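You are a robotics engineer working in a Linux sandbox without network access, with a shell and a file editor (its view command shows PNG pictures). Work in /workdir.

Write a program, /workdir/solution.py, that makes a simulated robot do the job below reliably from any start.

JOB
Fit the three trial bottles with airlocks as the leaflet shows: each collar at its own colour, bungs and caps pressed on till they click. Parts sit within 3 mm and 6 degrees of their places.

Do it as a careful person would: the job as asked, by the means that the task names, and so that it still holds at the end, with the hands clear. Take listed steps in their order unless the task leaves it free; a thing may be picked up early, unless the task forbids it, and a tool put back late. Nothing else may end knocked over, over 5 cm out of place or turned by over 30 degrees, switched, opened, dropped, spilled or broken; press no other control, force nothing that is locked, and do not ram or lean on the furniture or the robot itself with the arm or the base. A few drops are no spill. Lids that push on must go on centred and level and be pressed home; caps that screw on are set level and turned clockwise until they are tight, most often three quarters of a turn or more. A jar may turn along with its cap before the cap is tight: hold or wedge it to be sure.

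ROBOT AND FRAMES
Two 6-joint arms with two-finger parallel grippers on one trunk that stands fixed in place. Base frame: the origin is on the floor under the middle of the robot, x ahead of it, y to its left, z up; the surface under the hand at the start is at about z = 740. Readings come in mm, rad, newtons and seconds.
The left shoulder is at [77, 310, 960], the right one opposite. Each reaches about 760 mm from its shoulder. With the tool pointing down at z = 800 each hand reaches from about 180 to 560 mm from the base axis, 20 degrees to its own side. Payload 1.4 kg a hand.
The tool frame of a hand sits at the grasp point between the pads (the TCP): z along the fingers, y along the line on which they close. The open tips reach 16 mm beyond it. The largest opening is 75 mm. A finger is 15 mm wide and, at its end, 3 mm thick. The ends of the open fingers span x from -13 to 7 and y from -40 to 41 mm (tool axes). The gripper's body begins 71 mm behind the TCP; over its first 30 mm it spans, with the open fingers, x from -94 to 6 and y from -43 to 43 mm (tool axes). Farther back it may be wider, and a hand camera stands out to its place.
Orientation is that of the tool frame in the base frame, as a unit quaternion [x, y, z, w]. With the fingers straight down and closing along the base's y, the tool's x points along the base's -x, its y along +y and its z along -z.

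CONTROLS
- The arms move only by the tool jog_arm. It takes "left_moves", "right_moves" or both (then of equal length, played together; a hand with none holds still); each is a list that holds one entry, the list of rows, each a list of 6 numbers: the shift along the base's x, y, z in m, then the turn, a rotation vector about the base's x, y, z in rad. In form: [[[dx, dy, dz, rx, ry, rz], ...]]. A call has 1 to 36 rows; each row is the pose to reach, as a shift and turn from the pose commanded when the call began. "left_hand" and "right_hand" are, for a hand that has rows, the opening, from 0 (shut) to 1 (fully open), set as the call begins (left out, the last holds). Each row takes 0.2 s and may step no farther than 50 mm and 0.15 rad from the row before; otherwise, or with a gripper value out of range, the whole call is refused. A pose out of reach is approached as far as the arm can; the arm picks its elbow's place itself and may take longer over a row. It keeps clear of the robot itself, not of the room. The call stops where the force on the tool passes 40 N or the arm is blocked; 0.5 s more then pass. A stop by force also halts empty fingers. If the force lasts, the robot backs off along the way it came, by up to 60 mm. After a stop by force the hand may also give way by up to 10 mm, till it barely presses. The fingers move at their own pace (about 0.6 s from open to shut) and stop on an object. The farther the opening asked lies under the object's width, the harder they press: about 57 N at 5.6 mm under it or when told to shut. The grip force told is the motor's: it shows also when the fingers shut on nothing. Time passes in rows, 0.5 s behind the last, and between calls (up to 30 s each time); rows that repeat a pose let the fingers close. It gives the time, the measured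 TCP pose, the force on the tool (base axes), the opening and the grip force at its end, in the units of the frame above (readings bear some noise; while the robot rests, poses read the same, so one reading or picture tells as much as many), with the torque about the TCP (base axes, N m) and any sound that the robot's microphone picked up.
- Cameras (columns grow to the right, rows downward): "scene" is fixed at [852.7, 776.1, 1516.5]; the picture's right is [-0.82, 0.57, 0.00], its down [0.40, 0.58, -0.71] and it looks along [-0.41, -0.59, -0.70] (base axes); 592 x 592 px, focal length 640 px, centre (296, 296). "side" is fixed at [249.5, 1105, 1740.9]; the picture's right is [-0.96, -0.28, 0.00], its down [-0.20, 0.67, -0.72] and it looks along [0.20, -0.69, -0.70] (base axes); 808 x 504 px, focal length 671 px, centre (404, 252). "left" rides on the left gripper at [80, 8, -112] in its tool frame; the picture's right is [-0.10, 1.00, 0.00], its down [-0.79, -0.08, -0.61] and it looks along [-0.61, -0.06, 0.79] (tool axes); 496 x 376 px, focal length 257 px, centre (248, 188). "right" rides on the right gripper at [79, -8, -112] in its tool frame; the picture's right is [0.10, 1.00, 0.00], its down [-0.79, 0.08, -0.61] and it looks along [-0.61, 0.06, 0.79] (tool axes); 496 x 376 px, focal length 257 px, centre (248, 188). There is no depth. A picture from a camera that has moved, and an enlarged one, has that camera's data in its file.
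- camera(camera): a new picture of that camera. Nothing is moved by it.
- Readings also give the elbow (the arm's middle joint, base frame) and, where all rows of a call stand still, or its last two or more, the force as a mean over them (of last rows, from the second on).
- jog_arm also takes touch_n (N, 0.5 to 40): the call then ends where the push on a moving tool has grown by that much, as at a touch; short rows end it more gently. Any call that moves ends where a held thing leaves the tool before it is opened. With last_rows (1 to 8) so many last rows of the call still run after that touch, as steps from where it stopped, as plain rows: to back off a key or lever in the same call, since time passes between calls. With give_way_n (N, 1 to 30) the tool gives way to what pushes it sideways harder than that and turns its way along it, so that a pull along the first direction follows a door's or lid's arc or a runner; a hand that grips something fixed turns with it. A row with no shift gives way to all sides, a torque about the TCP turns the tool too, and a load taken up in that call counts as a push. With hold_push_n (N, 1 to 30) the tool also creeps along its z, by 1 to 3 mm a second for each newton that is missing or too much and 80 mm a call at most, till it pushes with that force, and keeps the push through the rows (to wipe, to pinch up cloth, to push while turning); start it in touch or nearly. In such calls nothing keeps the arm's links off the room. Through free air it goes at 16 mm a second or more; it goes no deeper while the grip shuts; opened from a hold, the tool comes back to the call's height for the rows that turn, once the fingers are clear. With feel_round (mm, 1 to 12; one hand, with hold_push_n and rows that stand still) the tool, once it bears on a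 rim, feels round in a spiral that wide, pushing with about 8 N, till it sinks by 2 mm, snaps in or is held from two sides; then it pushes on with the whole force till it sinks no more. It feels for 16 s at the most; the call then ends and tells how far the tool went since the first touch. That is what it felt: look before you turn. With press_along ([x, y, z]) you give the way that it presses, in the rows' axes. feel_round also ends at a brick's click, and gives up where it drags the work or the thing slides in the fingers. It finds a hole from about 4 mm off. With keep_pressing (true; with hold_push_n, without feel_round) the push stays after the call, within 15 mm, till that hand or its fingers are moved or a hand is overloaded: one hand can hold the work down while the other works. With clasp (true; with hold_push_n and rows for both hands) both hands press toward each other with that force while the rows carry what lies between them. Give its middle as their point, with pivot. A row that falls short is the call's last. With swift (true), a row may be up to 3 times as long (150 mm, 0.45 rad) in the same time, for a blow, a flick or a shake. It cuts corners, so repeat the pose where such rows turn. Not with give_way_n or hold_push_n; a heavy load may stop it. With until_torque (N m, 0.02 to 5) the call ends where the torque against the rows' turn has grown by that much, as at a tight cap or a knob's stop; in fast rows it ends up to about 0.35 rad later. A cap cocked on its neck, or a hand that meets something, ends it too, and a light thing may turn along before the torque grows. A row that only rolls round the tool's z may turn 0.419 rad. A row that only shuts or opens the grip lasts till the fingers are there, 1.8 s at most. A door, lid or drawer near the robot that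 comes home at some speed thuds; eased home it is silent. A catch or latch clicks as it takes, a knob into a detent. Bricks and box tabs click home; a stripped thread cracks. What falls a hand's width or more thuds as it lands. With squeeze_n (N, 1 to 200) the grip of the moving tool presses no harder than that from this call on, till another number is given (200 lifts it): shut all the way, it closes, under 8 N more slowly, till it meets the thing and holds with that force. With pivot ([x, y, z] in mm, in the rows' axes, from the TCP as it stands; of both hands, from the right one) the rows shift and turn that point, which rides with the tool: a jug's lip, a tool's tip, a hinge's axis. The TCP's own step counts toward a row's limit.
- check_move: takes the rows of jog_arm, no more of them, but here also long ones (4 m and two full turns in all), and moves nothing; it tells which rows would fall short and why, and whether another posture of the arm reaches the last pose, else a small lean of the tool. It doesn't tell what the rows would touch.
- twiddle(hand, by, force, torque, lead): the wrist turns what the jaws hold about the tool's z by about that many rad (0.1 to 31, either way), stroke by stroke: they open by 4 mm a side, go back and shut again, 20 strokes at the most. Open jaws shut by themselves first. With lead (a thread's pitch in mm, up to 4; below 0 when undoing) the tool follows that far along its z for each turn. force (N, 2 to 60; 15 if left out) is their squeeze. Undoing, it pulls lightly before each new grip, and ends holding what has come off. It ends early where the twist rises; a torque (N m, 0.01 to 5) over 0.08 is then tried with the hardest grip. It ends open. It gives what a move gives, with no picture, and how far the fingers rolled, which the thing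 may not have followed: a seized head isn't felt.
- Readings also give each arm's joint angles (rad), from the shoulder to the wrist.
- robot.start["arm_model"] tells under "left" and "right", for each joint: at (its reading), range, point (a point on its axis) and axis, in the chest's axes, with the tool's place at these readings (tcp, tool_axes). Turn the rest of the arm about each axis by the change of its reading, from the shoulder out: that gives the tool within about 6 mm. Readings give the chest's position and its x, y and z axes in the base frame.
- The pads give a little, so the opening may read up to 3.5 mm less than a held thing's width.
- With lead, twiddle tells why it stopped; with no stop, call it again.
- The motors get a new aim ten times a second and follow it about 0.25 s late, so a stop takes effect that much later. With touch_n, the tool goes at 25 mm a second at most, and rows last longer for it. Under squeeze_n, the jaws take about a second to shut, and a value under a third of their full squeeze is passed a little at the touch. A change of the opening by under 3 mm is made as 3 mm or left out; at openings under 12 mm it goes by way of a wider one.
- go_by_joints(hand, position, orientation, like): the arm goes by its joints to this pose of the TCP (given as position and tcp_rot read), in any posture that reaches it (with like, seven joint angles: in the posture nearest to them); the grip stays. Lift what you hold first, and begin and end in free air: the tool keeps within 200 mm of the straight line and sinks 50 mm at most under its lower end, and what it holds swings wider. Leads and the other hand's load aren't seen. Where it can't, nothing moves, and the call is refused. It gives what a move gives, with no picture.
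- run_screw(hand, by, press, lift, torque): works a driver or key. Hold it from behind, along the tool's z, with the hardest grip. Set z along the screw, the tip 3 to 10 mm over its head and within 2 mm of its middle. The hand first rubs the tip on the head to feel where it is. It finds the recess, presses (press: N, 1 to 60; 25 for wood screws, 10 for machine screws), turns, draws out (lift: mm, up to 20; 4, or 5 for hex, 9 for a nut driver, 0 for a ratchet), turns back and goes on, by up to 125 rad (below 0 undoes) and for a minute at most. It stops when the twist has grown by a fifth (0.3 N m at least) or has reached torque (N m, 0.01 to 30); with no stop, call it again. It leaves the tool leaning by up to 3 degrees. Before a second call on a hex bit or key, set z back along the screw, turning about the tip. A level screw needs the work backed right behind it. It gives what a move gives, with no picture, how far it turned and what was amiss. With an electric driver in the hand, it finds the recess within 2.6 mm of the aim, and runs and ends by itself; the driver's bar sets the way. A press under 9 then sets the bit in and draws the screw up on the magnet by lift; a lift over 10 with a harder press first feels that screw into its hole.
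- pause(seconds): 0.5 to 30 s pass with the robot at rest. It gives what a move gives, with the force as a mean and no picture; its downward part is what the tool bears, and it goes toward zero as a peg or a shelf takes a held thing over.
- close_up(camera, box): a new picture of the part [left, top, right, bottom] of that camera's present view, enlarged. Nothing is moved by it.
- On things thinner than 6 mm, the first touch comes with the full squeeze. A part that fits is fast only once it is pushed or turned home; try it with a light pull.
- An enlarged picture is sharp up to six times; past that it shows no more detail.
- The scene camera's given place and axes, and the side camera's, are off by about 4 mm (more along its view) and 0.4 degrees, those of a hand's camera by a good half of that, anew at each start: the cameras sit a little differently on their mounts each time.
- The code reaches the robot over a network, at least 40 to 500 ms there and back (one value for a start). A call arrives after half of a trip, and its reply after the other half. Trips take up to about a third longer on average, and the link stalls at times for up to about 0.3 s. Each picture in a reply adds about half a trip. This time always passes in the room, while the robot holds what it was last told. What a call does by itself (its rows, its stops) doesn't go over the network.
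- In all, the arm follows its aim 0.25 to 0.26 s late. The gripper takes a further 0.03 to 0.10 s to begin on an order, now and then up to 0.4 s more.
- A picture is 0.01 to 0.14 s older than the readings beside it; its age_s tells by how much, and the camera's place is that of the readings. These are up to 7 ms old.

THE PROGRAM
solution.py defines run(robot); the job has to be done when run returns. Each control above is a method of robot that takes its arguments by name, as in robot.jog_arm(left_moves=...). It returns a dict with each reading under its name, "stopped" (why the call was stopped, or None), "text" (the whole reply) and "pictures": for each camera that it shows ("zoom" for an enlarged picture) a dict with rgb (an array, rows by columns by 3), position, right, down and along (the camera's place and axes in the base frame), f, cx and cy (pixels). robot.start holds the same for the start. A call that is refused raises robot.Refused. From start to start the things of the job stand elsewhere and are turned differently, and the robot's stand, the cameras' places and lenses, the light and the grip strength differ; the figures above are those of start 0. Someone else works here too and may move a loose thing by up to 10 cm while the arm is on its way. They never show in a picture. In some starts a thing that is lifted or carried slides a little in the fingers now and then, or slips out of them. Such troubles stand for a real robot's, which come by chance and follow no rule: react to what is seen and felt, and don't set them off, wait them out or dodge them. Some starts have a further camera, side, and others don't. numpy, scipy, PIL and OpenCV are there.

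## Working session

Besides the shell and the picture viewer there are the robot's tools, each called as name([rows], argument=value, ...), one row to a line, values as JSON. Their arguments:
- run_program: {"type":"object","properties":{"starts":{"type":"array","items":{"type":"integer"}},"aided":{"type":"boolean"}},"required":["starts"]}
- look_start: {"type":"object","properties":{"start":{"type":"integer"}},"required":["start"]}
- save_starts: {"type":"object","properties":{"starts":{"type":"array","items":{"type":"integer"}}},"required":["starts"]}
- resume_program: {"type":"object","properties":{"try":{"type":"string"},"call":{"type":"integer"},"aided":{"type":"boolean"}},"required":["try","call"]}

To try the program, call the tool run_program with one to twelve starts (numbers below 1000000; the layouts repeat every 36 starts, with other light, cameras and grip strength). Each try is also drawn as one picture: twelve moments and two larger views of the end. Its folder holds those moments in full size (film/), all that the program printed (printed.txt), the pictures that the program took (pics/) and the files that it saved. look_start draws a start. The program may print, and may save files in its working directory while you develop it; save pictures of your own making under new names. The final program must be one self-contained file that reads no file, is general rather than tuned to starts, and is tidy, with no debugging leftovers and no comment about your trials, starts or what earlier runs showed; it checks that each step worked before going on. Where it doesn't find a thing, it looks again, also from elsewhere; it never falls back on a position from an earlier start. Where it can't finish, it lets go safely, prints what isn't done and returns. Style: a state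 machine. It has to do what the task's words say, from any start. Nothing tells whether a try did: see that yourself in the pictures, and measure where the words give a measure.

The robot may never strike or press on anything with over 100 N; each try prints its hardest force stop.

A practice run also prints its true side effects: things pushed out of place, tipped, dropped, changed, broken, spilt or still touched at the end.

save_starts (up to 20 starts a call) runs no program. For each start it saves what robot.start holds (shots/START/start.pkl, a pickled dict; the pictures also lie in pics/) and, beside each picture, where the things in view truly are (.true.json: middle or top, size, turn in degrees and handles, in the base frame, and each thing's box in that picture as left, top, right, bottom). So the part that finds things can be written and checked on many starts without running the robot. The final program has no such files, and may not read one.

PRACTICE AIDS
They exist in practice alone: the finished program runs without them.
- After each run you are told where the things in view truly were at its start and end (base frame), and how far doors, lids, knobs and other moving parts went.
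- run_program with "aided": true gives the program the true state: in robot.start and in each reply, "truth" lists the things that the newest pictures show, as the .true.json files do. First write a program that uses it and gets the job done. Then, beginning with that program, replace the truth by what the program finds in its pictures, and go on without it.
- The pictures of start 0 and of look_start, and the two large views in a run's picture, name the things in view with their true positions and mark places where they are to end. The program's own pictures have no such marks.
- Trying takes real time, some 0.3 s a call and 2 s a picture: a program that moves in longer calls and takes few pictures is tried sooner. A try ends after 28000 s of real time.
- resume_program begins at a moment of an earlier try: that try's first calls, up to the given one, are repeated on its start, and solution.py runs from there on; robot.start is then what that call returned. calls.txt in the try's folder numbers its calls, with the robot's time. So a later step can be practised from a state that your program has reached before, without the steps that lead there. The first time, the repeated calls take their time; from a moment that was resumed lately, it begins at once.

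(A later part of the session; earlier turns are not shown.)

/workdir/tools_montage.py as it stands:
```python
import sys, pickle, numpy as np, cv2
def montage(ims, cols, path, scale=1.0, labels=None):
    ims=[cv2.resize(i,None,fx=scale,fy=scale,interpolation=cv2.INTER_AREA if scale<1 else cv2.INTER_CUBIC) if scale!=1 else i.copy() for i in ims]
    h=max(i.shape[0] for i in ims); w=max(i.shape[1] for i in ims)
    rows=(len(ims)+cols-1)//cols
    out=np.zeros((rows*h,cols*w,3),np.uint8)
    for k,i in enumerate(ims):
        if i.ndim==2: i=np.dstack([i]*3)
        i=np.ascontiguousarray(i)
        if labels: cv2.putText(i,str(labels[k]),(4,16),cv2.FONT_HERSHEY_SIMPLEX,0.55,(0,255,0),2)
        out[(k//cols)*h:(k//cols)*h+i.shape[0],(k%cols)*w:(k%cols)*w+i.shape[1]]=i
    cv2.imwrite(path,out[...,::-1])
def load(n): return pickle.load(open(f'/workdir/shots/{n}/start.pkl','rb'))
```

View /workdir/tmp/m0.png

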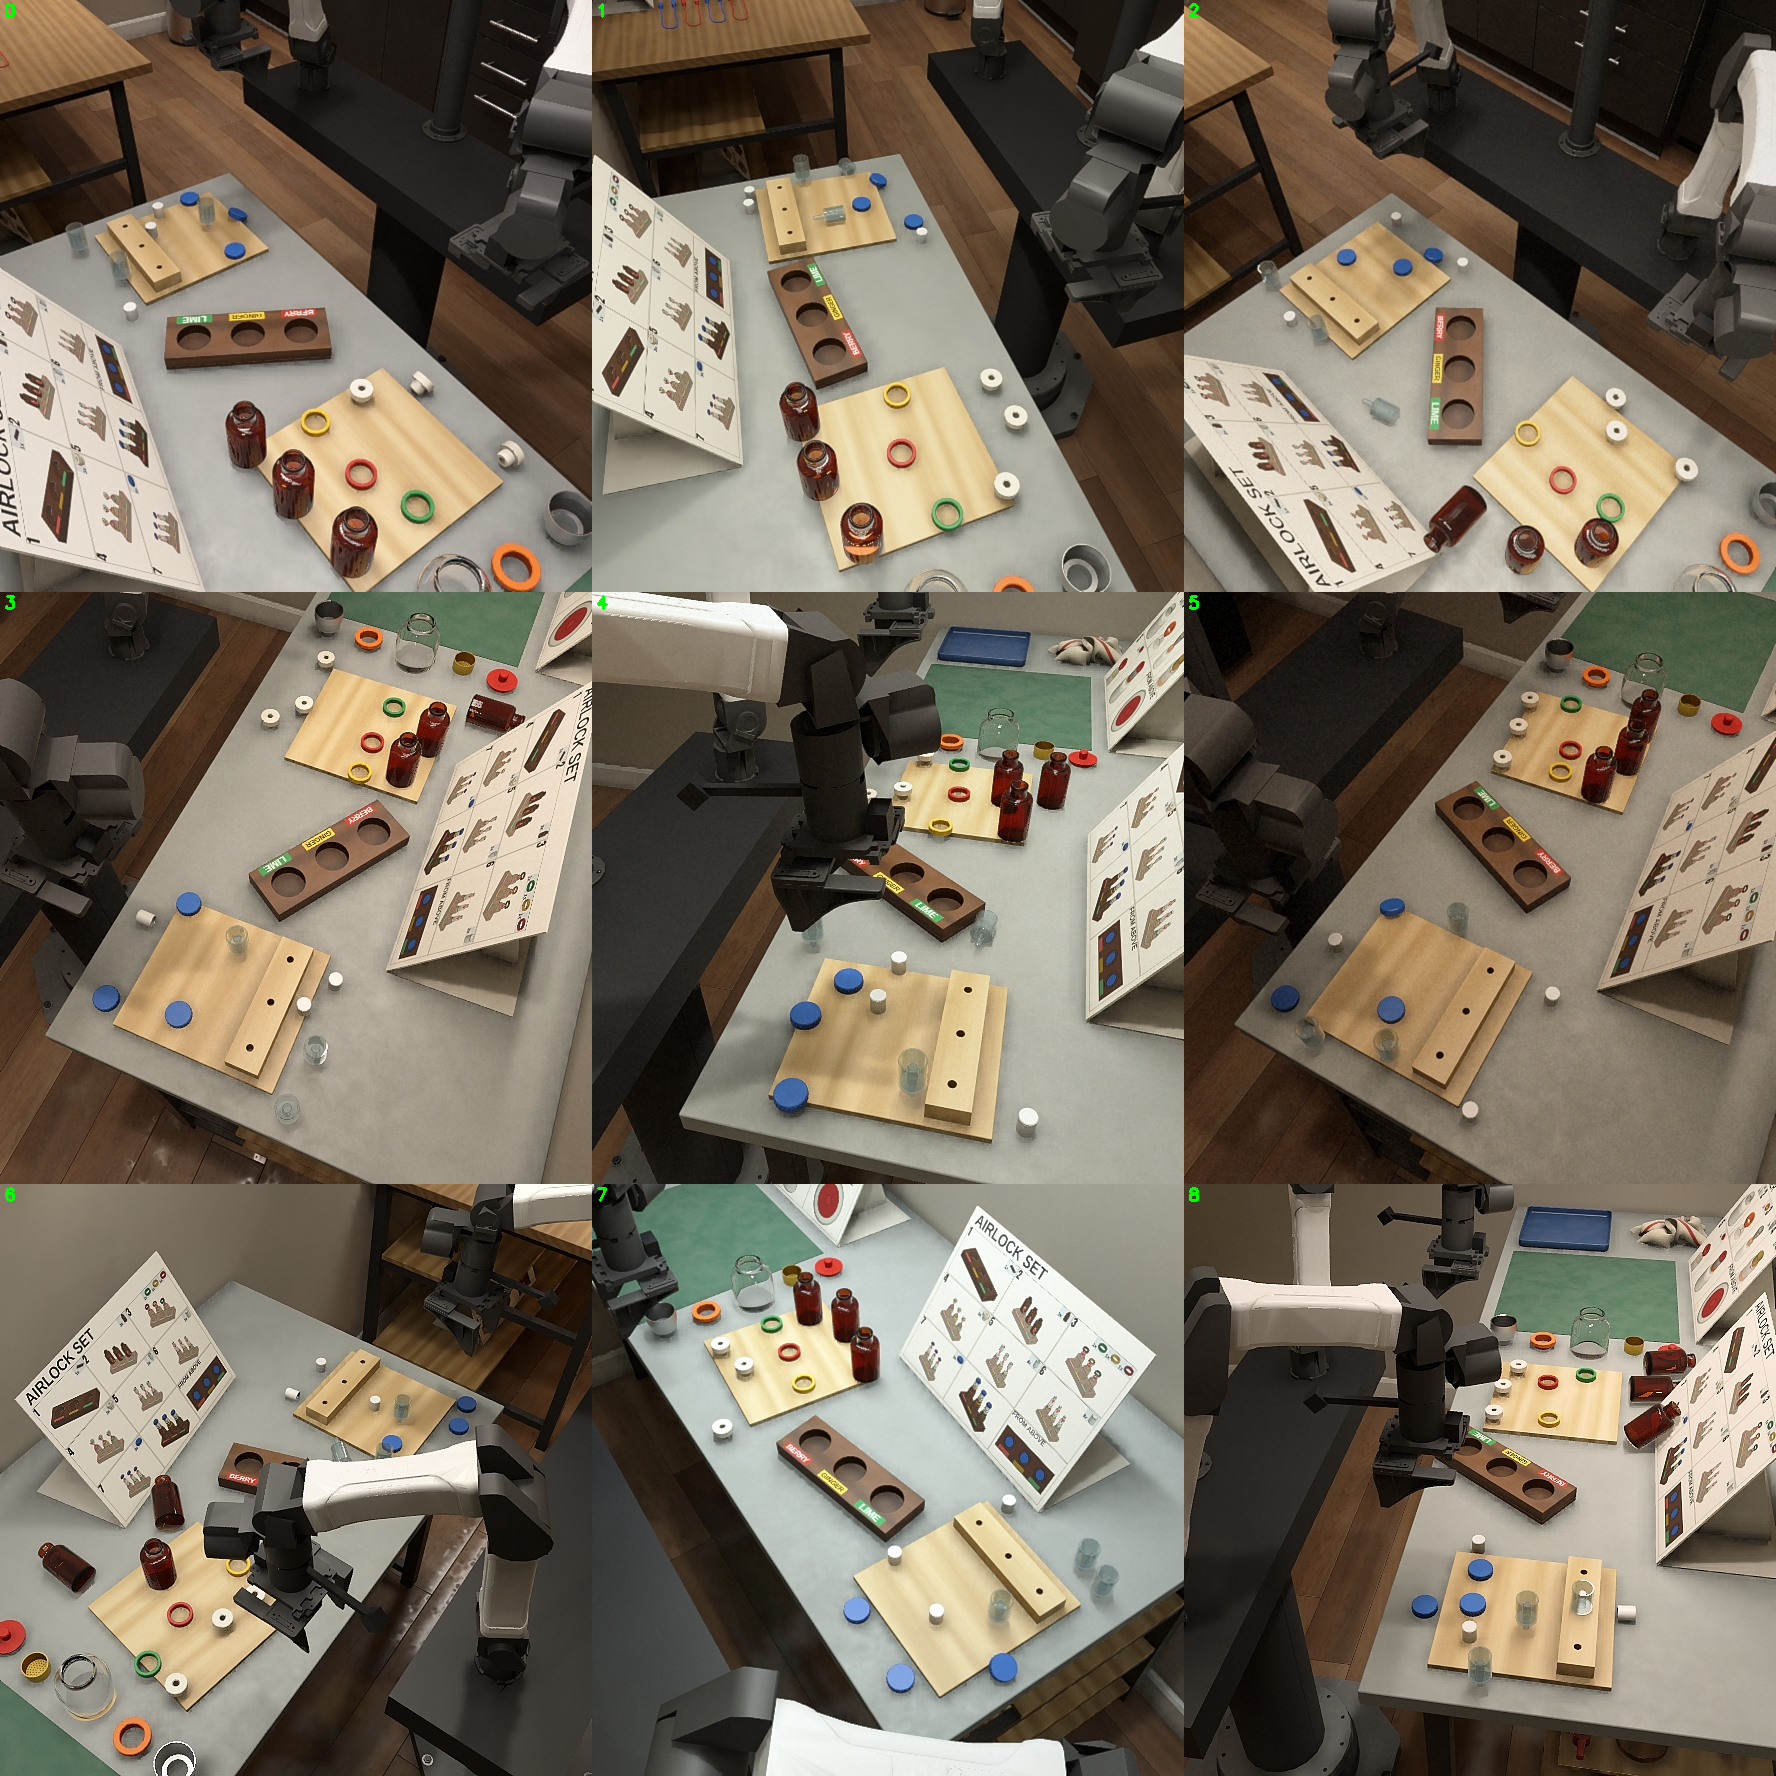

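```bash
cd /workdir; cat > tools_truth.py <<'EOF'
import json,glob
def things(n):
    out=[]
    for f in sorted(glob.glob(f'/workdir/shots/{n}/pics/*.true.json')):
        for t in json.load(open(f))['things']:
            if not any(o['name']==t['name'] and o['centre']==t['centre'] for o in out): out.append(t)
    return out
EOF
python3 -c "
from tools_truth import *
import collections
for n in range(36):
    T=things(n)
    print('==',n,len(T))
    for nm in sorted(set(t['name'] for t in T)):
        print('  ',nm[-10:],' | '.join('%d,%d,%d t%d'%(*t['centre'],t['tilt'])+(' y%d'%t['yaw'] if t['tilt'] or 'stand' in nm else '') for t in T if t['name']==nm))
" > tmp/layouts.txt; grep -v collar tmp/layouts.txt | head -260
```

```text
== 0 16
   rlock bell 534,-158,763 t0 | 496,-207,763 t0 | 652,8,753 t0
   rlock body 661,-193,771 t0 | 629,-77,771 t0 | 437,-117,781 t0
   irlock cap 432,-26,755 t0
   ber bottle 606,539,800 t0 | 622,439,800 t0 | 632,346,800 t0
   bung 347,552,756 t90 y90 | 361,394,754 t62 y-95
   ttle stand 524,170,755 t0 y-30
== 1 16
   rlock bell 654,-122,753 t0 | 347,62,753 t0 | 647,-163,753 t0
   rlock body 533,-168,781 t0 | 434,-192,758 t67 y-124 | 509,-34,765 t90 y-92
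   irlock cap 346,12,745 t0
   ber bottle 611,591,800 t0 | 646,494,800 t0 | 651,401,800 t0
   bung 407,579,762 t0 | 346,482,752 t0
   ttle stand 591,207,755 t0 y-83
== 2 16
   rlock bell 296,-9,753 t0 | 608,-150,753 t0 | 304,-196,753 t0
   rlock body 581,-243,771 t0 | 614,105,756 t90 y17 | 592,-79,771 t0
   irlock cap 317,-71,751 t17 y156
   ber bottle 547,499,800 t0 | 622,431,790 t0 | 662,329,777 t74 y83
   bung 357,536,762 t0 | 381,420,762 t0
   ttle stand 476,153,755 t0 y43
== 3 16
   rlock bell 604,-93,753 t0 | 577,-149,763 t0 | 296,-110,750 t88 y86
   rlock body 617,-205,771 t0 | 454,-104,781 t0 | 612,-290,771 t0
   irlock cap 348,-64,755 t1 y173
   ber bottle 690,494,765 t90 y-91 | 596,387,800 t0 | 571,304,800 t0
   bung 348,514,752 t0 | 355,388,752 t0
   ttle stand 521,99,755 t0 y-123
== 4 16
   rlock bell 379,-36,763 t0 | 390,35,763 t0 | 573,-156,753 t0
   rlock body 261,61,771 t0 | 446,-149,781 t0 | 491,129,755 t90 y174
   irlock cap 332,-5,755 t0
   ber bottle 571,526,790 t0 | 488,495,800 t0 | 511,391,800 t0
   bung 318,608,762 t0 | 302,468,762 t0
   ttle stand 359,217,755 t0 y-36
== 5 16
   rlock bell 600,-324,753 t0 | 305,-205,753 t0 | 624,-129,753 t0
   rlock body 471,-311,781 t0 | 452,-95,771 t0 | 368,-343,771 t0
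   irlock cap 343,-112,753 t27 y-165
   ber bottle 542,435,800 t0 | 549,350,800 t0 | 526,262,800 t0
   bung 323,410,762 t0 | 338,331,762 t0
   ttle stand 433,77,755 t0 y155
== 6 16
   rlock bell 507,-110,763 t0 | 662,-47,750 t88 y93 | 660,-147,753 t0
   rlock body 417,9,771 t0 | 501,26,755 t90 y-133 | 447,-107,781 t0
   irlock cap 428,-45,755 t0
   ber bottle 738,511,765 t90 y-93 | 596,431,800 t0 | 686,311,765 t90 y48
   bung 446,566,762 t0 | 457,439,762 t0
   ttle stand 535,137,755 t0 y-162
== 7 16
   rlock bell 449,-17,763 t0 | 445,-129,763 t0 | 654,-31,753 t0
   rlock body 515,-179,781 t0 | 667,-225,771 t0 | 677,-178,771 t0
   irlock cap 359,-55,745 t0
   ber bottle 613,531,800 t0 | 648,450,800 t0 | 623,341,800 t0
   bung 429,536,763 t0 | 442,464,763 t0
   ttle stand 473,154,755 t0 y-78
== 8 16
   rlock bell 649,-92,750 t88 y101 | 433,-172,763 t0 | 416,11,753 t0
   rlock body 583,-115,785 t0 | 509,-143,781 t0 | 459,-241,771 t0
   irlock cap 428,-45,755 t0
   ber bottle 721,587,765 t90 y107 | 691,481,766 t90 y99 | 684,329,791 t46 y-162
   bung 416,519,762 t0 | 395,442,762 t0
   ttle stand 430,192,755 t0 y145
== 9 16
   rlock bell 661,-94,750 t88 y89 | 645,19,750 t90 y-31 | 649,-195,753 t0
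   rlock body 449,-107,781 t0 | 507,-79,766 t90 y-90 | 523,-173,781 t0
   irlock cap 349,-33,745 t0
   ber bottle 700,539,765 t90 y91 | 662,454,790 t0 | 711,354,783 t65 y86
   bung 421,547,762 t0 | 369,423,754 t62 y-58
   ttle stand 430,143,755 t0 y-80
== 10 16
   rlock bell 353,-63,753 t0 | 669,-107,753 t0 | 445,12,763 t0
   rlock body 498,-194,771 t0 | 487,-35,781 t0 | 662,-188,771 t0
   irlock cap 361,16,751 t18 y147
   ber bottle 571,593,800 t0 | 566,479,800 t0 | 588,413,800 t0
   bung 349,531,752 t0 | 447,471,762 t0
   ttle stand 492,185,755 t0 y38
== 11 16
   rlock bell 548,-294,753 t0 | 301,-259,753 t0 | 622,-83,753 t0
   rlock body 470,-44,771 t0 | 555,-42,771 t0 | 472,-251,781 t0
   irlock cap 334,-105,755 t0
   ber bottle 590,487,800 t0 | 567,407,800 t0 | 589,221,766 t90 y6
   bung 404,492,762 t0 | 297,430,752 t0
   ttle stand 446,125,755 t0 y157
== 12 16
   rlock bell 555,116,750 t90 y13 | 477,106,753 t0 | 359,-104,753 t0
   rlock body 385,69,781 t0 | 708,-15,756 t90 y87 | 541,-34,781 t0
   irlock cap 462,-12,755 t0
   ber bottle 620,639,800 t0 | 607,544,800 t0 | 591,449,800 t0
   bung 387,662,752 t0 | 379,528,752 t0
   ttle stand 526,257,755 t0 y-136
== 13 16
   rlock bell 410,-29,750 t88 y0 | 439,-299,750 t88 y-2 | 290,-186,750 t88 y87
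   rlock body 478,-88,781 t0 | 485,-293,771 t0 | 396,-98,781 t0
   irlock cap 337,-106,755 t0
   ber bottle 632,500,765 t90 y87 | 490,408,800 t0 | 609,325,765 t90 y-71
   bung 310,460,762 t0 | 283,397,752 t0
   ttle stand 415,99,755 t0 y153
== 14 16
   rlock bell 387,-172,763 t0 | 566,-138,753 t0 | 480,-190,750 t88 y-173
   rlock body 421,3,781 t0 | 320,-194,771 t0 | 258,-18,771 t0
   irlock cap 319,-51,755 t0
   ber bottle 512,589,800 t0 | 497,507,800 t0 | 588,421,765 t90 y-95
   bung 247,592,752 t0 | 307,538,762 t0
   ttle stand 490,206,755 t0 y-77
== 15 16
   rlock bell 640,-117,750 t88 y81 | 578,-21,750 t88 y173 | 288,-150,753 t0
   rlock body 582,-280,771 t0 | 468,-261,771 t0 | 487,-100,766 t90 y85
   irlock cap 437,-64,755 t0
   ber bottle 531,495,800 t0 | 557,418,800 t0 | 564,336,800 t0
   bung 311,516,752 t0 | 292,408,752 t0
   ttle stand 464,110,755 t0 y170
== 16 16
   rlock bell 278,-88,750 t88 y70 | 454,-89,763 t0 | 249,-36,753 t0
   rlock body 571,-156,756 t90 y-111 | 427,-35,755 t90 y-51 | 425,-281,771 t0
   irlock cap 395,-100,755 t0
   ber bottle 552,493,790 t0 | 507,411,800 t0 | 567,277,765 t90 y-88
   bung 288,469,762 t0 | 269,385,762 t0
   ttle stand 369,53,755 t0 y-176
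== 17 16
   rlock bell 507,-142,763 t0 | 355,-121,753 t0 | 517,-41,750 t88 y-8
   rlock body 498,-273,781 t0 | 420,-161,781 t0 | 359,-191,771 t0
   irlock cap 379,-66,752 t21 y-55
   ber bottle 594,478,800 t0 | 592,396,800 t0 | 589,314,800 t0
   bung 407,451,762 t0 | 338,420,752 t0
   ttle stand 584,118,755 t0 y107
== 18 16
   rlock bell 244,1,753 t0 | 548,-86,753 t0 | 268,-206,750 t88 y-78
   rlock body 502,13,770 t56 y124 | 313,-6,781 t0 | 573,-161,771 t0
   irlock cap 338,-86,755 t0
   ber bottle 572,558,790 t0 | 492,432,800 t0 | 605,351,765 t90 y86
   bung 297,500,762 t0 | 297,445,762 t0
   ttle stand 508,168,755 t0 y-86
== 19 16
   rlock bell 421,-68,763 t0 | 577,-154,753 t0 | 378,-139,763 t0
   rlock body 636,-163,756 t90 y136 | 332,-100,781 t0 | 572,-294,756 t90 y-128
   irlock cap 258,-141,745 t0
   ber bottle 553,435,800 t0 | 503,351,800 t0 | 502,273,800 t0
   bung 344,559,753 t180 y74 | 247,406,752 t0
   ttle stand 415,107,755 t0 y162
== 20 16
   rlock bell 582,-161,753 t0 | 404,-243,763 t0 | 330,-77,763 t0
   rlock body 543,-38,771 t0 | 260,-295,771 t0 | 485,-37,771 t0
   irlock cap 254,-129,745 t0
   ber bottle 536,495,800 t0 | 510,404,800 t0 | 510,288,800 t0
   bung 240,509,752 t0 | 269,409,752 t0
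   ttle stand 375,130,755 t0 y167
== 21 16
   rlock bell 432,-198,763 t0 | 540,-190,763 t0 | 661,-201,753 t0
   rlock body 707,-268,755 t90 y85 | 535,-239,781 t0 | 626,-102,781 t0
   irlock cap 379,-82,754 t31 y47
   ber bottle 646,487,790 t0 | 560,376,800 t0 | 667,376,790 t0
   bung 378,534,754 t61 y95 | 415,401,762 t0
   ttle stand 519,103,755 t0 y27
== 22 16
   rlock bell 576,-178,763 t0 | 346,-202,753 t0 | 463,-268,753 t0
   rlock body 654,-287,771 t0 | 406,-242,771 t0 | 561,-232,781 t0
   irlock cap 411,-51,753 t25 y-1
   ber bottle 550,505,800 t0 | 591,388,800 t0 | 624,279,800 t0
   bung 335,419,752 t0 | 427,397,762 t0
   ttle stand 522,112,755 t0 y13
== 23 16
   rlock bell 307,-85,753 t0 | 607,-26,753 t0 | 311,-203,750 t88 y85
   rlock body 597,-90,771 t0 | 491,-34,781 t0 | 599,-225,771 t0
   irlock cap 429,-43,755 t0
   ber bottle 517,556,800 t0 | 534,463,800 t0 | 574,381,800 t0
   bung 305,571,752 t0 | 288,480,752 t0
   ttle stand 448,159,755 t0 y-18
== 24 16
   rlock bell 624,-201,753 t0 | 547,-260,750 t88 y175 | 418,-153,763 t0
   rlock body 483,-243,771 t0 | 286,-188,771 t0 | 469,-212,765 t90 y98
   irlock cap 290,-21,745 t0
   ber bottle 682,540,766 t90 y93 | 698,434,765 t90 y-85 | 591,272,766 t90 y180
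   bung 366,545,762 t0 | 351,451,752 t0
   ttle stand 404,201,755 t0 y-168
== 25 16
   rlock bell 539,-173,763 t0 | 651,-40,753 t0 | 376,55,753 t0
   rlock body 444,-156,781 t0 | 666,-99,771 t0 | 659,18,756 t90 y90
   irlock cap 343,-8,745 t0
   ber bottle 572,554,800 t0 | 665,531,790 t0 | 687,377,765 t90 y90
   bung 348,565,754 t61 y-52 | 411,499,762 t0
   ttle stand 528,249,755 t0 y-178
== 26 16
   rlock bell 445,-210,763 t0 | 395,-223,763 t0 | 329,-34,750 t88 y-173
   rlock body 586,-99,755 t90 y-94 | 592,-165,756 t90 y-84 | 247,-73,771 t0
   irlock cap 278,-135,752 t21 y-165
   ber bottle 516,451,800 t0 | 537,341,790 t0 | 449,328,800 t0
   bung 332,496,762 t0 | 291,418,762 t0
   ttle stand 402,113,755 t0 y-172
== 27 16
   rlock bell 530,59,763 t0 | 324,-139,750 t88 y130 | 641,-96,750 t88 y-95
   rlock body 436,-113,765 t90 y175 | 667,-17,771 t0 | 622,-173,771 t0
   irlock cap 443,54,755 t0
   ber bottle 616,596,800 t0 | 620,457,800 t0 | 694,373,765 t90 y-102
   bung 339,546,752 t0 | 449,446,762 t0
   ttle stand 502,170,755 t0 y-174
== 28 16
   rlock bell 572,-16,763 t0 | 491,-72,763 t0 | 620,-3,753 t0
   rlock body 449,83,755 t90 y-104 | 314,-112,771 t0 | 293,62,771 t0
   irlock cap 412,2,755 t0
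   ber bottle 582,608,800 t0 | 661,511,765 t90 y90 | 560,414,800 t0
   bung 346,618,762 t0 | 405,533,762 t0
   ttle stand 481,199,755 t0 y21
== 29 16
   rlock bell 571,-112,753 t0 | 551,-36,753 t0 | 263,25,753 t0
   rlock body 612,74,755 t90 y-88 | 406,32,765 t90 y91 | 407,-93,781 t0
   irlock cap 315,75,755 t0
   ber bottle 606,630,765 t90 y-86 | 504,550,800 t0 | 508,468,800 t0
   bung 299,681,754 t62 y-22 | 244,595,752 t0
   ttle stand 372,260,755 t0 y122
== 30 16
   rlock bell 423,-142,753 t0 | 568,20,753 t0 | 519,-22,763 t0
   rlock body 490,-143,771 t0 | 407,-33,765 t90 y88 | 288,-82,781 t0
   irlock cap 360,-1,755 t0
   ber bottle 589,730,765 t90 y-36 | 562,525,790 t0 | 488,463,800 t0
   bung 310,660,762 t0 | 307,601,762 t0
   ttle stand 427,286,755 t0 y150
== 31 16
   rlock bell 451,-44,750 t88 y-164 | 551,-283,763 t0 | 566,-74,763 t0
   rlock body 674,-208,781 t0 | 719,-127,755 t90 y-88 | 412,-235,771 t0
   irlock cap 506,-117,755 t0
   ber bottle 569,489,800 t0 | 547,345,800 t0 | 679,312,782 t67 y-27
   bung 333,512,754 t62 y-26 | 353,342,762 t0
   ttle stand 527,59,755 t0 y-159
== 32 16
   rlock bell 333,-103,753 t0 | 349,-149,753 t0 | 506,-74,763 t0
   rlock body 507,-240,765 t90 y86 | 398,-38,771 t0 | 666,-123,771 t0
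   irlock cap 428,-95,755 t0
   ber bottle 648,510,790 t0 | 627,420,800 t0 | 714,312,765 t90 y111
   bung 384,446,762 t0 | 402,365,762 t0
   ttle stand 513,154,755 t0 y-166
== 33 16
   rlock bell 435,-182,753 t0 | 203,-17,753 t0 | 492,23,763 t0
   rlock body 500,-179,771 t0 | 520,-60,771 t0 | 396,-8,781 t0
   irlock cap 329,-41,755 t0
   ber bottle 380,594,800 t0 | 534,478,765 t90 y101 | 527,426,785 t62 y171
   bung 182,534,754 t63 y102 | 227,456,762 t0
   ttle stand 290,218,755 t0 y165
== 34 16
   rlock bell 621,30,753 t0 | 303,43,753 t0 | 625,-77,753 t0
   rlock body 581,-70,781 t0 | 632,-30,771 t0 | 590,-153,771 t0
   irlock cap 421,-2,755 t0
   ber bottle 585,617,765 t90 y95 | 564,497,790 t0 | 629,422,765 t90 y-88
   bung 298,605,762 t0 | 302,483,762 t0
   ttle stand 431,209,755 t0 y-128
== 35 16
   rlock bell 353,5,763 t0 | 512,-162,750 t88 y-93 | 374,-165,763 t0
   rlock body 539,7,755 t90 y-102 | 504,-89,771 t0 | 284,21,781 t0
   irlock cap 190,-6,745 t0
   ber bottle 557,531,766 t90 y82 | 414,480,800 t0 | 469,370,793 t9 y-91
   bung 223,616,752 t0 | 229,549,762 t0
   ttle stand 360,199,755 t0 y166
```

```bash
cd /workdir; cat > solution.py <<'EOF'
def run(robot):
    for box in ([300,10,580,330],[300,10,440,170],[400,100,580,260],[300,130,440,260],[380,200,540,340],[170,220,350,370],[230,300,400,470],[380,300,540,440],[90,70,300,260]):
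        r=robot.close_up(camera='scene',box=box)
        p=r['pictures']['zoom']
        print(box,p['rgb'].shape,{k:v for k,v in p.items() if k!='rgb'}, r.get('clock'))
    print(r['text'])
EOF
```

```text
(no output)
```

run_program(starts=[7])

```text
start 7: the program ran to its end; ended at 1 s after 9 calls; force stops 0; side effects: none; picture: runs/003_start7/film.png
truly, at the start (base frame, mm): trial bottle stand middle [473.0, 154.0, 755.0], turned -78.0 degrees; amber bottle middle [613.0, 531.0, 800.0], turned -95.0 degrees; red collar middle [532.0, 464.0, 755.0], turned -4.0 degrees; airlock body middle [515.0, -179.0, 781.0], turned -145.0 degrees; airlock bell middle [449.0, -17.0, 763.0], turned 164.0 degrees; amber bottle middle [648.0, 450.0, 800.0], turned 104.0 degrees; yellow collar middle [514.0, 377.0, 755.0], turned -95.0 degrees; airlock body middle [667.0, -225.0, 771.0], turned 88.0 degrees; airlock bell middle [445.0, -129.0, 763.0], turned 156.0 degrees; amber bottle middle [623.0, 341.0, 800.0], turned -140.0 degrees; green collar middle [541.0, 551.0, 755.0], turned -126.0 degrees; airlock body middle [677.0, -178.0, 771.0], turned 177.0 degrees; airlock bell middle [654.0, -31.0, 753.0], turned -172.0 degrees; bung middle [429.0, 536.0, 763.0], turned 90.0 degrees; airlock cap middle [359.0, -55.0, 745.0], turned -34.0 degrees; bung middle [442.0, 464.0, 763.0], turned -95.0 degrees
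truly, at the end (base frame, mm): trial bottle stand middle [473.0, 154.0, 755.0], turned -78.0 degrees; amber bottle middle [613.0, 531.0, 800.0], turned -95.0 degrees; red collar middle [532.0, 464.0, 755.0], turned -4.0 degrees; airlock body middle [515.0, -179.0, 781.0], turned -145.0 degrees; airlock bell middle [449.0, -17.0, 763.0], turned 164.0 degrees; amber bottle middle [648.0, 450.0, 800.0], turned 104.0 degrees; yellow collar middle [514.0, 377.0, 755.0], turned -95.0 degrees; airlock body middle [667.0, -225.0, 771.0], turned 88.0 degrees; airlock bell middle [445.0, -129.0, 763.0], turned 156.0 degrees; amber bottle middle [623.0, 341.0, 800.0], turned -140.0 degrees; green collar middle [541.0, 551.0, 755.0], turned -126.0 degrees; airlock body middle [677.0, -178.0, 771.0], turned 177.0 degrees; airlock bell middle [654.0, -31.0, 753.0], turned -172.0 degrees; bung middle [429.0, 536.0, 763.0], turned 90.0 degrees; airlock cap middle [359.0, -55.0, 745.0], turned -34.0 degrees; bung middle [442.0, 464.0, 763.0], turned -95.0 degrees
0] (592, 592, 3) {'position': array([ 125.2, -495.5, 1698.4]), 'right': array([ 0.8366, -0.5478,  0.    ]), 'down': array([-0.4346, -0.6638, -0.6087]), 'along': array([ 0.3334,  0.5093, -0.7934]), 'f': 1372.0, 'cx': 44.4, 'cy': 529.1, 'age_s': 0.046} None
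[300, 10, 440, 170] (592, 592, 3) {'position': array([ 125.2, -495.5, 1698.4]), 'right': array([ 0.8366, -0.5478,  0.    ]), 'down': array([-0.4346, -0.6638, -0.6087]), 'along': array([ 0.3334,  0.5093, -0.7934]), 'f': 2744.0, 'cx': 22.2, 'cy': 1058.2, 'age_s': 0.043} None
[400, 100, 580, 260] (592, 592, 3) {'position': array([ 125.2, -495.5, 1698.4]), 'right': array([ 0.8366, -0.5478,  0.    ]), 'down': array([-0.4346, -0.6638, -0.6087]), 'along': array([ 0.3334,  0.5093, -0.7934]), 'f': 2439.1, 'cx': -342.0, 'cy': 677.5, 'age_s': 0.041} None
[300, 130, 440, 260] (592, 592, 3) {'position': array([ 125.2, -495.5, 1698.4]), 'right': array([ 0.8366, -0.5478,  0.    ]), 'down': array([-0.4346, -0.6638, -0.6087]), 'along': array([ 0.3334,  0.5093, -0.7934]), 'f': 3136.0, 'cx': -16.9, 'cy': 723.1, 'age_s': 0.015} None
[380, 200, 540, 340] (592, 592, 3) {'position': array([ 125.2, -495.5, 1698.4]), 'right': array([ 0.8366, -0.5478,  0.    ]), 'down': array([-0.4346, -0.6638, -0.6087]), 'along': array([ 0.3334,  0.5093, -0.7934]), 'f': 2744.0, 'cx': -310.8, 'cy': 392.2, 'age_s': 0.045} None
[170, 220, 350, 370] (592, 592, 3) {'position': array([ 125.2, -495.5, 1698.4]), 'right': array([ 0.8366, -0.5478,  0.    ]), 'down': array([-0.4346, -0.6638, -0.6087]), 'along': array([ 0.3334,  0.5093, -0.7934]), 'f': 2439.1, 'cx': 414.4, 'cy': 299.3, 'age_s': 0.019} None
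[230, 300, 400, 470] (592, 592, 3) {'position': array([ 125.2, -495.5, 1698.4]), 'right': array([ 0.8366, -0.5478,  0.    ]), 'down': array([-0.4346, -0.6638, -0.6087]), 'along': array([ 0.3334,  0.5093, -0.7934]), 'f': 2582.6, 'cx': 229.8, 'cy': -13.9, 'age_s': 0.016} None
[380, 300, 540, 440] (592, 592, 3) {'position': array([ 125.2, -495.5, 1698.4]), 'right': array([ 0.8366, -0.5478,  0.    ]), 'down': array([-0.4346, -0.6638, -0.6087]), 'along': array([ 0.3334,  0.5093, -0.7934]), 'f': 2744.0, 'cx': -310.8, 'cy': 22.2, 'age_s': 0.046} None
[90, 70, 300, 260] (592, 592, 3) {'position': array([ 125.2, -495.5, 1698.4]), 'right': array([ 0.8366, -0.5478,  0.    ]), 'down': array([-0.4346, -0.6638, -0.6087]), 'along': array([ 0.3334,  0.5093, -0.7934]), 'f': 2090.7, 'cx': 580.7, 'cy': 665.3, 'age_s': 0.02} None
2.82 times; it has an f, cx and cy of its own
```

```bash
cd /workdir; ls -R runs | head -50; cat runs/003_start7/calls.txt; python3 -c "
from tools_montage import *
import glob
fs=sorted(glob.glob('runs/003_start7/pics/*zoom*.png'))
montage([cv2.imread(f)[...,::-1] for f in fs],3,'tmp/a.png')
"
```

```text
runs:
003_start7

runs/003_start7:
calls.txt
film
film.png
pics
printed.txt
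solution.py

runs/003_start7/film:
00_0s.png
01_0s.png
02_0s.png
03_0s.png
04_0s.png
05_0s.png
06_1s.png
07_1s.png
08_1s.png
09_1s.png
10_1s.png
11_1s.png

runs/003_start7/pics:
000_left.json
000_left.png
000_right.json
000_right.png
000_scene.json
000_scene.png
000_side.json
000_side.png
001_zoom.json
001_zoom.png
002_zoom.json
002_zoom.png
003_zoom.json
003_zoom.png
004_zoom.json
004_zoom.png
005_zoom.json
005_zoom.png
006_zoom.json
006_zoom.png
007_zoom.json
007_zoom.png
008_zoom.json
008_zoom.png
1 0.1 s close_up
2 0.2 s close_up
3 0.3 s close_up
4 0.5 s close_up
5 0.6 s close_up
6 0.8 s close_up
7 0.9 s close_up
8 1.0 s close_up
9 1.2 s close_up
```

View /workdir/tmp/a.png

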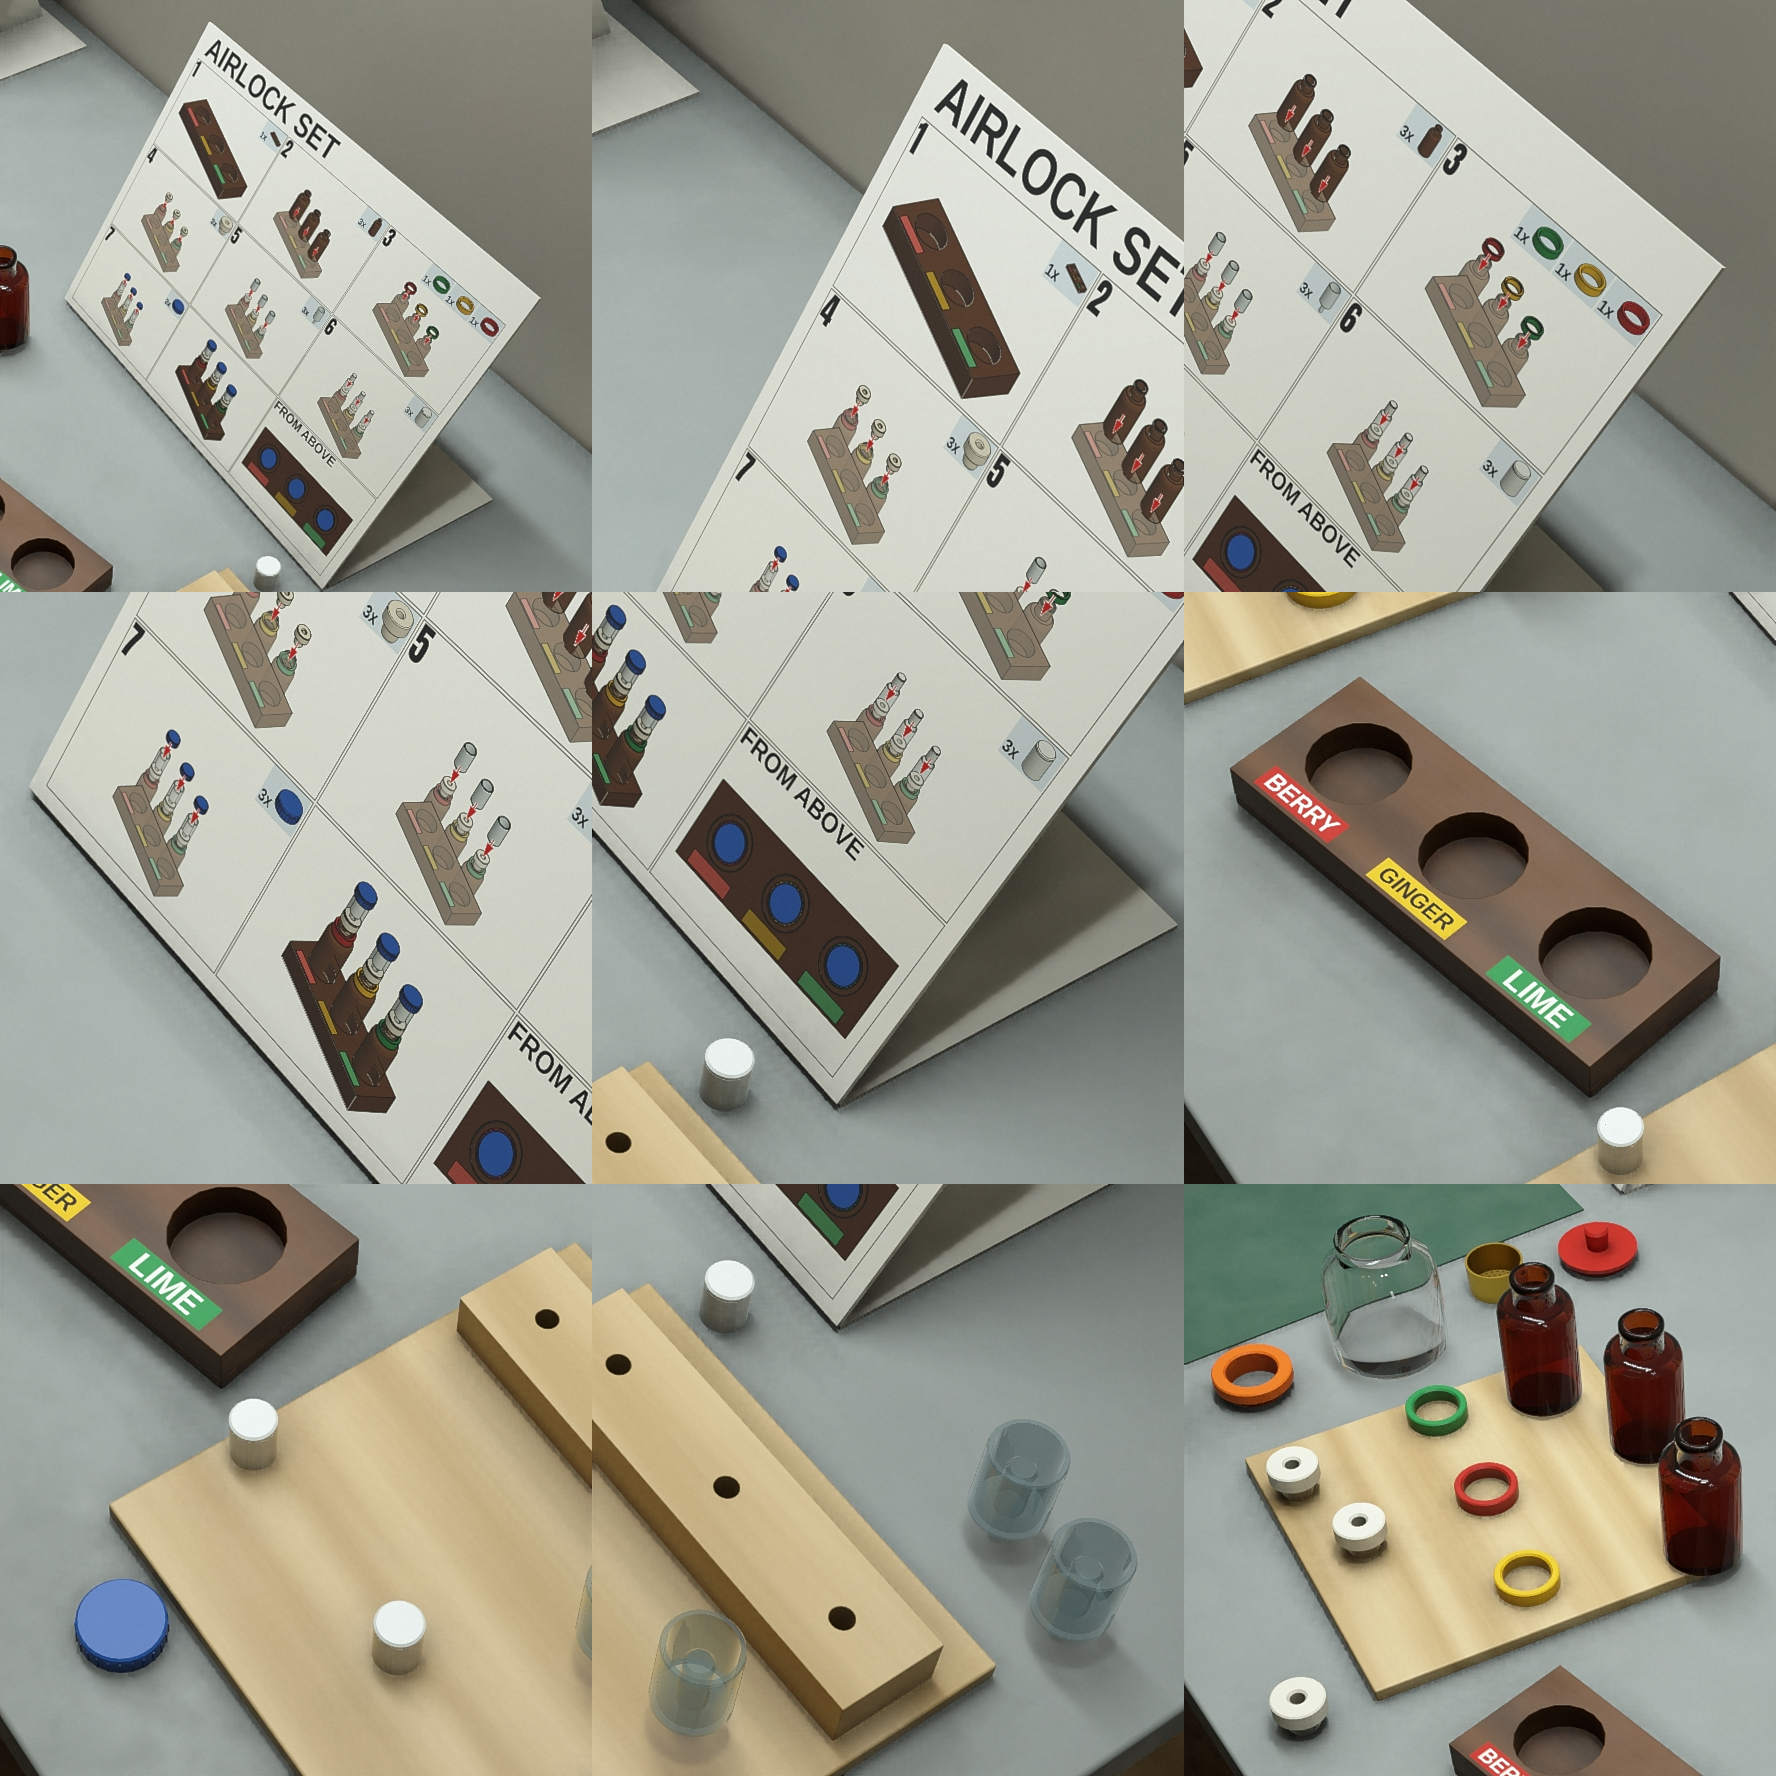

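```bash
cd /workdir; python3 -c "
from tools_montage import *
np.set_printoptions(precision=3,suppress=True,linewidth=150)
from scipy.spatial.transform import Rotation as Ro
for n in (0,5,12):
  s=load(n)
  for h in ('left','right'):
    m=s['arm_model'][h]
    P=np.array(m['point']);A=np.array(m['axis']);q=np.array(m['at'])
    # go to zero
    T=np.eye(4);Ts=[]
    for i in range(7):
        Ts.append(T.copy())
        R=Ro.from_rotvec(-A[i]*q[i]).as_matrix();M=np.eye(4);M[:3,:3]=R;M[:3,3]=P[i]-R@P[i];T=T@M
    print(n,h)
    for i in range(7): print('  ',Ts[i][:3,:3]@P[i]+Ts[i][:3,3],Ts[i][:3,:3]@A[i])
    print('  tcp',T[:3,:3]@m['tcp']+T[:3,3]); print((T[:3,:3]@np.array(m['tool_axes']).T).T.ravel())
    c=s['pictures'][h];R=Ro.from_quat(s[h+'_tcp_rot']).as_matrix()
    R=np.array(m['tool_axes']).T
    print('  cam',R.T@(c['position']-s[h+'_position']),R.T@c['right'],R.T@c['down'],R.T@c['along'])
" | head -70; python3 -c "
import json
for n in (0,3,4):
  for t in json.load(open(f'/workdir/shots/{n}/pics/000_scene.true.json'))['things'][:1]: print(t)
"
```

```text
0 left
   [ 60.  300.  -40.9] [ 0.  0. -1.]
   [ 79.962 299.955  -0.   ] [0. 1. 0.]
   [ 79.962 299.955  -0.   ] [0. 0. 0.]
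   [ 79.948 299.947 263.989] [0. 1. 0.]
   [ 19.868 300.    509.029] [ 0.  1. -0.]
   [-19.643 299.984 583.076] [-1. -0. -0.]
   [ 19.908 264.736 583.103] [-0.  1.  0.]
  tcp [ 63.903 133.69  583.067]
[ 1.  0.  0. -0. -0.  1.  0. -1. -0.]
  cam [  79.052    8.022 -112.079] [-0.098  0.995 -0.001] [-0.788 -0.078 -0.611] [-0.608 -0.059  0.792]
0 right
   [  60.  -300.   -40.9] [0. 0. 1.]
   [  79.97  -299.955    0.   ] [-0.  1.  0.]
   [  79.97  -299.955    0.   ] [0. 0. 0.]
   [  79.989 -299.993  263.999] [-0.  1. -0.]
   [  19.953 -299.949  509.003] [-0.  1. -0.]
   [ -19.565 -300.002  583.017] [1. 0. 0.]
   [  19.926 -264.699  583.003] [0. 1. 0.]
  tcp [  63.993 -133.769  583.04 ]
[ 1. -0.  0.  0. -0. -1.  0.  1.  0.]
  cam [  80.014   -7.536 -111.992] [ 0.097  0.995 -0.001] [-0.788  0.076 -0.611] [-0.608  0.06   0.792]
5 left
   [ 60.  300.  -40.9] [ 0.  0. -1.]
   [ 80.026 299.945   0.   ] [-0.  1.  0.]
   [ 80.026 299.945   0.   ] [0. 0. 0.]
   [ 79.982 299.955 263.961] [-0.  1.  0.]
   [ 19.99  299.943 509.006] [-0.  1.  0.]
   [-19.431 300.004 582.942] [-1. -0.  0.]
   [ 20.03  264.627 582.908] [-0.  1.  0.]
  tcp [ 64.045 133.718 582.889]
[ 1. -0. -0.  0. -0.  1.  0. -1. -0.]
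  cam [  79.393    8.368 -111.673] [-0.1    0.995 -0.001] [-0.787 -0.079 -0.611] [-0.608 -0.06   0.791]
5 right
   [  60.  -300.   -40.9] [0. 0. 1.]
   [  80.01  -300.002   -0.   ] [0. 1. 0.]
   [  80.01  -300.002   -0.   ] [0. 0. 0.]
   [  79.947 -299.997  264.002] [0. 1. 0.]
   [  19.923 -299.921  509.043] [ 0.  1. -0.]
   [ -19.583 -300.01   582.961] [ 1. -0.  0.]
   [  19.922 -264.633  582.965] [ 0.  1. -0.]
  tcp [  63.907 -133.661  582.911]
[ 1.  0.  0.  0. -0. -1.  0.  1. -0.]
  cam [  79.873   -7.969 -111.857] [ 0.096  0.995 -0.001] [-0.788  0.075 -0.611] [-0.608  0.059  0.792]
12 left
   [ 60.  300.  -40.9] [ 0.  0. -1.]
   [ 80.014 300.01    0.   ] [-0.  1.  0.]
   [ 80.014 300.01    0.   ] [0. 0. 0.]
   [ 80.013 299.96  264.033] [-0.  1.  0.]
   [ 20.057 299.986 509.048] [-0.  1.  0.]
   [-19.414 299.979 583.071] [-1. -0.  0.]
   [ 20.07  264.698 583.03 ] [-0.  1.  0.]
  tcp [ 64.079 133.686 583.085]
[ 1.  0. -0.  0.  0.  1.  0. -1. -0.]
  cam [  79.129    8.022 -111.708] [-0.099  0.995 -0.001] [-0.787 -0.078 -0.611] [-0.608 -0.06   0.791]
12 right
   [  60.  -300.   -40.9] [0. 0. 1.]
   [  79.985 -300.025    0.   ] [-0.  1.  0.]
   [  79.985 -300.025    0.   ] [0. 0. 0.]
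   [  80.026 -300.005  264.009] [-0.  1.  0.]
   [  19.98  -299.999  508.992] [-0.  1.  0.]
   [ -19.501 -300.048  582.947] [1. 0. 0.]
   [  20.005 -264.708  582.878] [-0.  1.  0.]
  tcp [  64.025 -133.708  582.955]
[ 1.  0.  0.  0.  0. -1. -0.  1.  0.]
  cam [  79.768   -7.926 -112.027] [ 0.097  0.995 -0.001] [-0.788  0.076 -0.611] [-0.608  0.06   0.791]
{'name': 'trial bottle stand', 'centre': [524.0, 170.0, 755.0], 'size': [256.0, 88.0, 30.0], 'yaw': -30.0, 'tilt': 0, 'foot_top_z': [740.0, 770.0], 'box': [164, 307, 332, 370]}
{'name': 'trial bottle stand', 'centre': [521.0, 99.0, 755.0], 'size': [256.0, 88.0, 30.0], 'yaw': -123.0, 'tilt': 0, 'foot_top_z': [740.0, 770.0], 'box': [248, 207, 410, 330]}
{'name': 'trial bottle stand', 'centre': [359.0, 217.0, 755.0], 'size': [256.0, 88.0, 30.0], 'yaw': -36.0, 'tilt': 0, 'foot_top_z': [740.0, 770.0], 'box': [248, 251, 394, 351]}
```

```bash
cd /workdir; cat > solution.py <<'EOF'
import os, sys, time
def run(robot):
    print(os.getcwd(), os.path.exists('/workdir/tools_truth.py'), [a for a in dir(robot) if not a.startswith('_')])
    print(robot.start.keys())
    t=time.time()
    r=robot.jog_arm(left_moves=[[[0.01*i,0,0,0,0,0] for i in range(1,6)]], left_hand=0.5)
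    print(time.time()-t, r['text'], list(r.keys()), list(r['pictures'].keys()))
    t=time.time()
    r=robot.pause(seconds=1)
    print(time.time()-t, r['text'], list(r['pictures'].keys()))
    t=time.time()
    r=robot.camera(camera='left')
    print(time.time()-t, r['text'], list(r.keys()), list(r['pictures'].keys()))
    t=time.time()
    r=robot.close_up(camera='left', box=[150,100,350,250])
    print(time.time()-t, r['text'], list(r.keys()), r['pictures']['zoom']['rgb'].shape)
    r=robot.check_move(left_moves=[[[0.4,0,0,0,0,0]]])
    print(r['text'], list(r.keys()))
    for box in ([400,0,592,330],[160,0,340,110]):
        robot.close_up(camera='scene',box=box)
    for box in ([410,190,630,380],[480,0,630,110]):
        robot.close_up(camera='side',box=box)
    print(robot.start.get('truth'))
EOF
```

```text
(no output)
```

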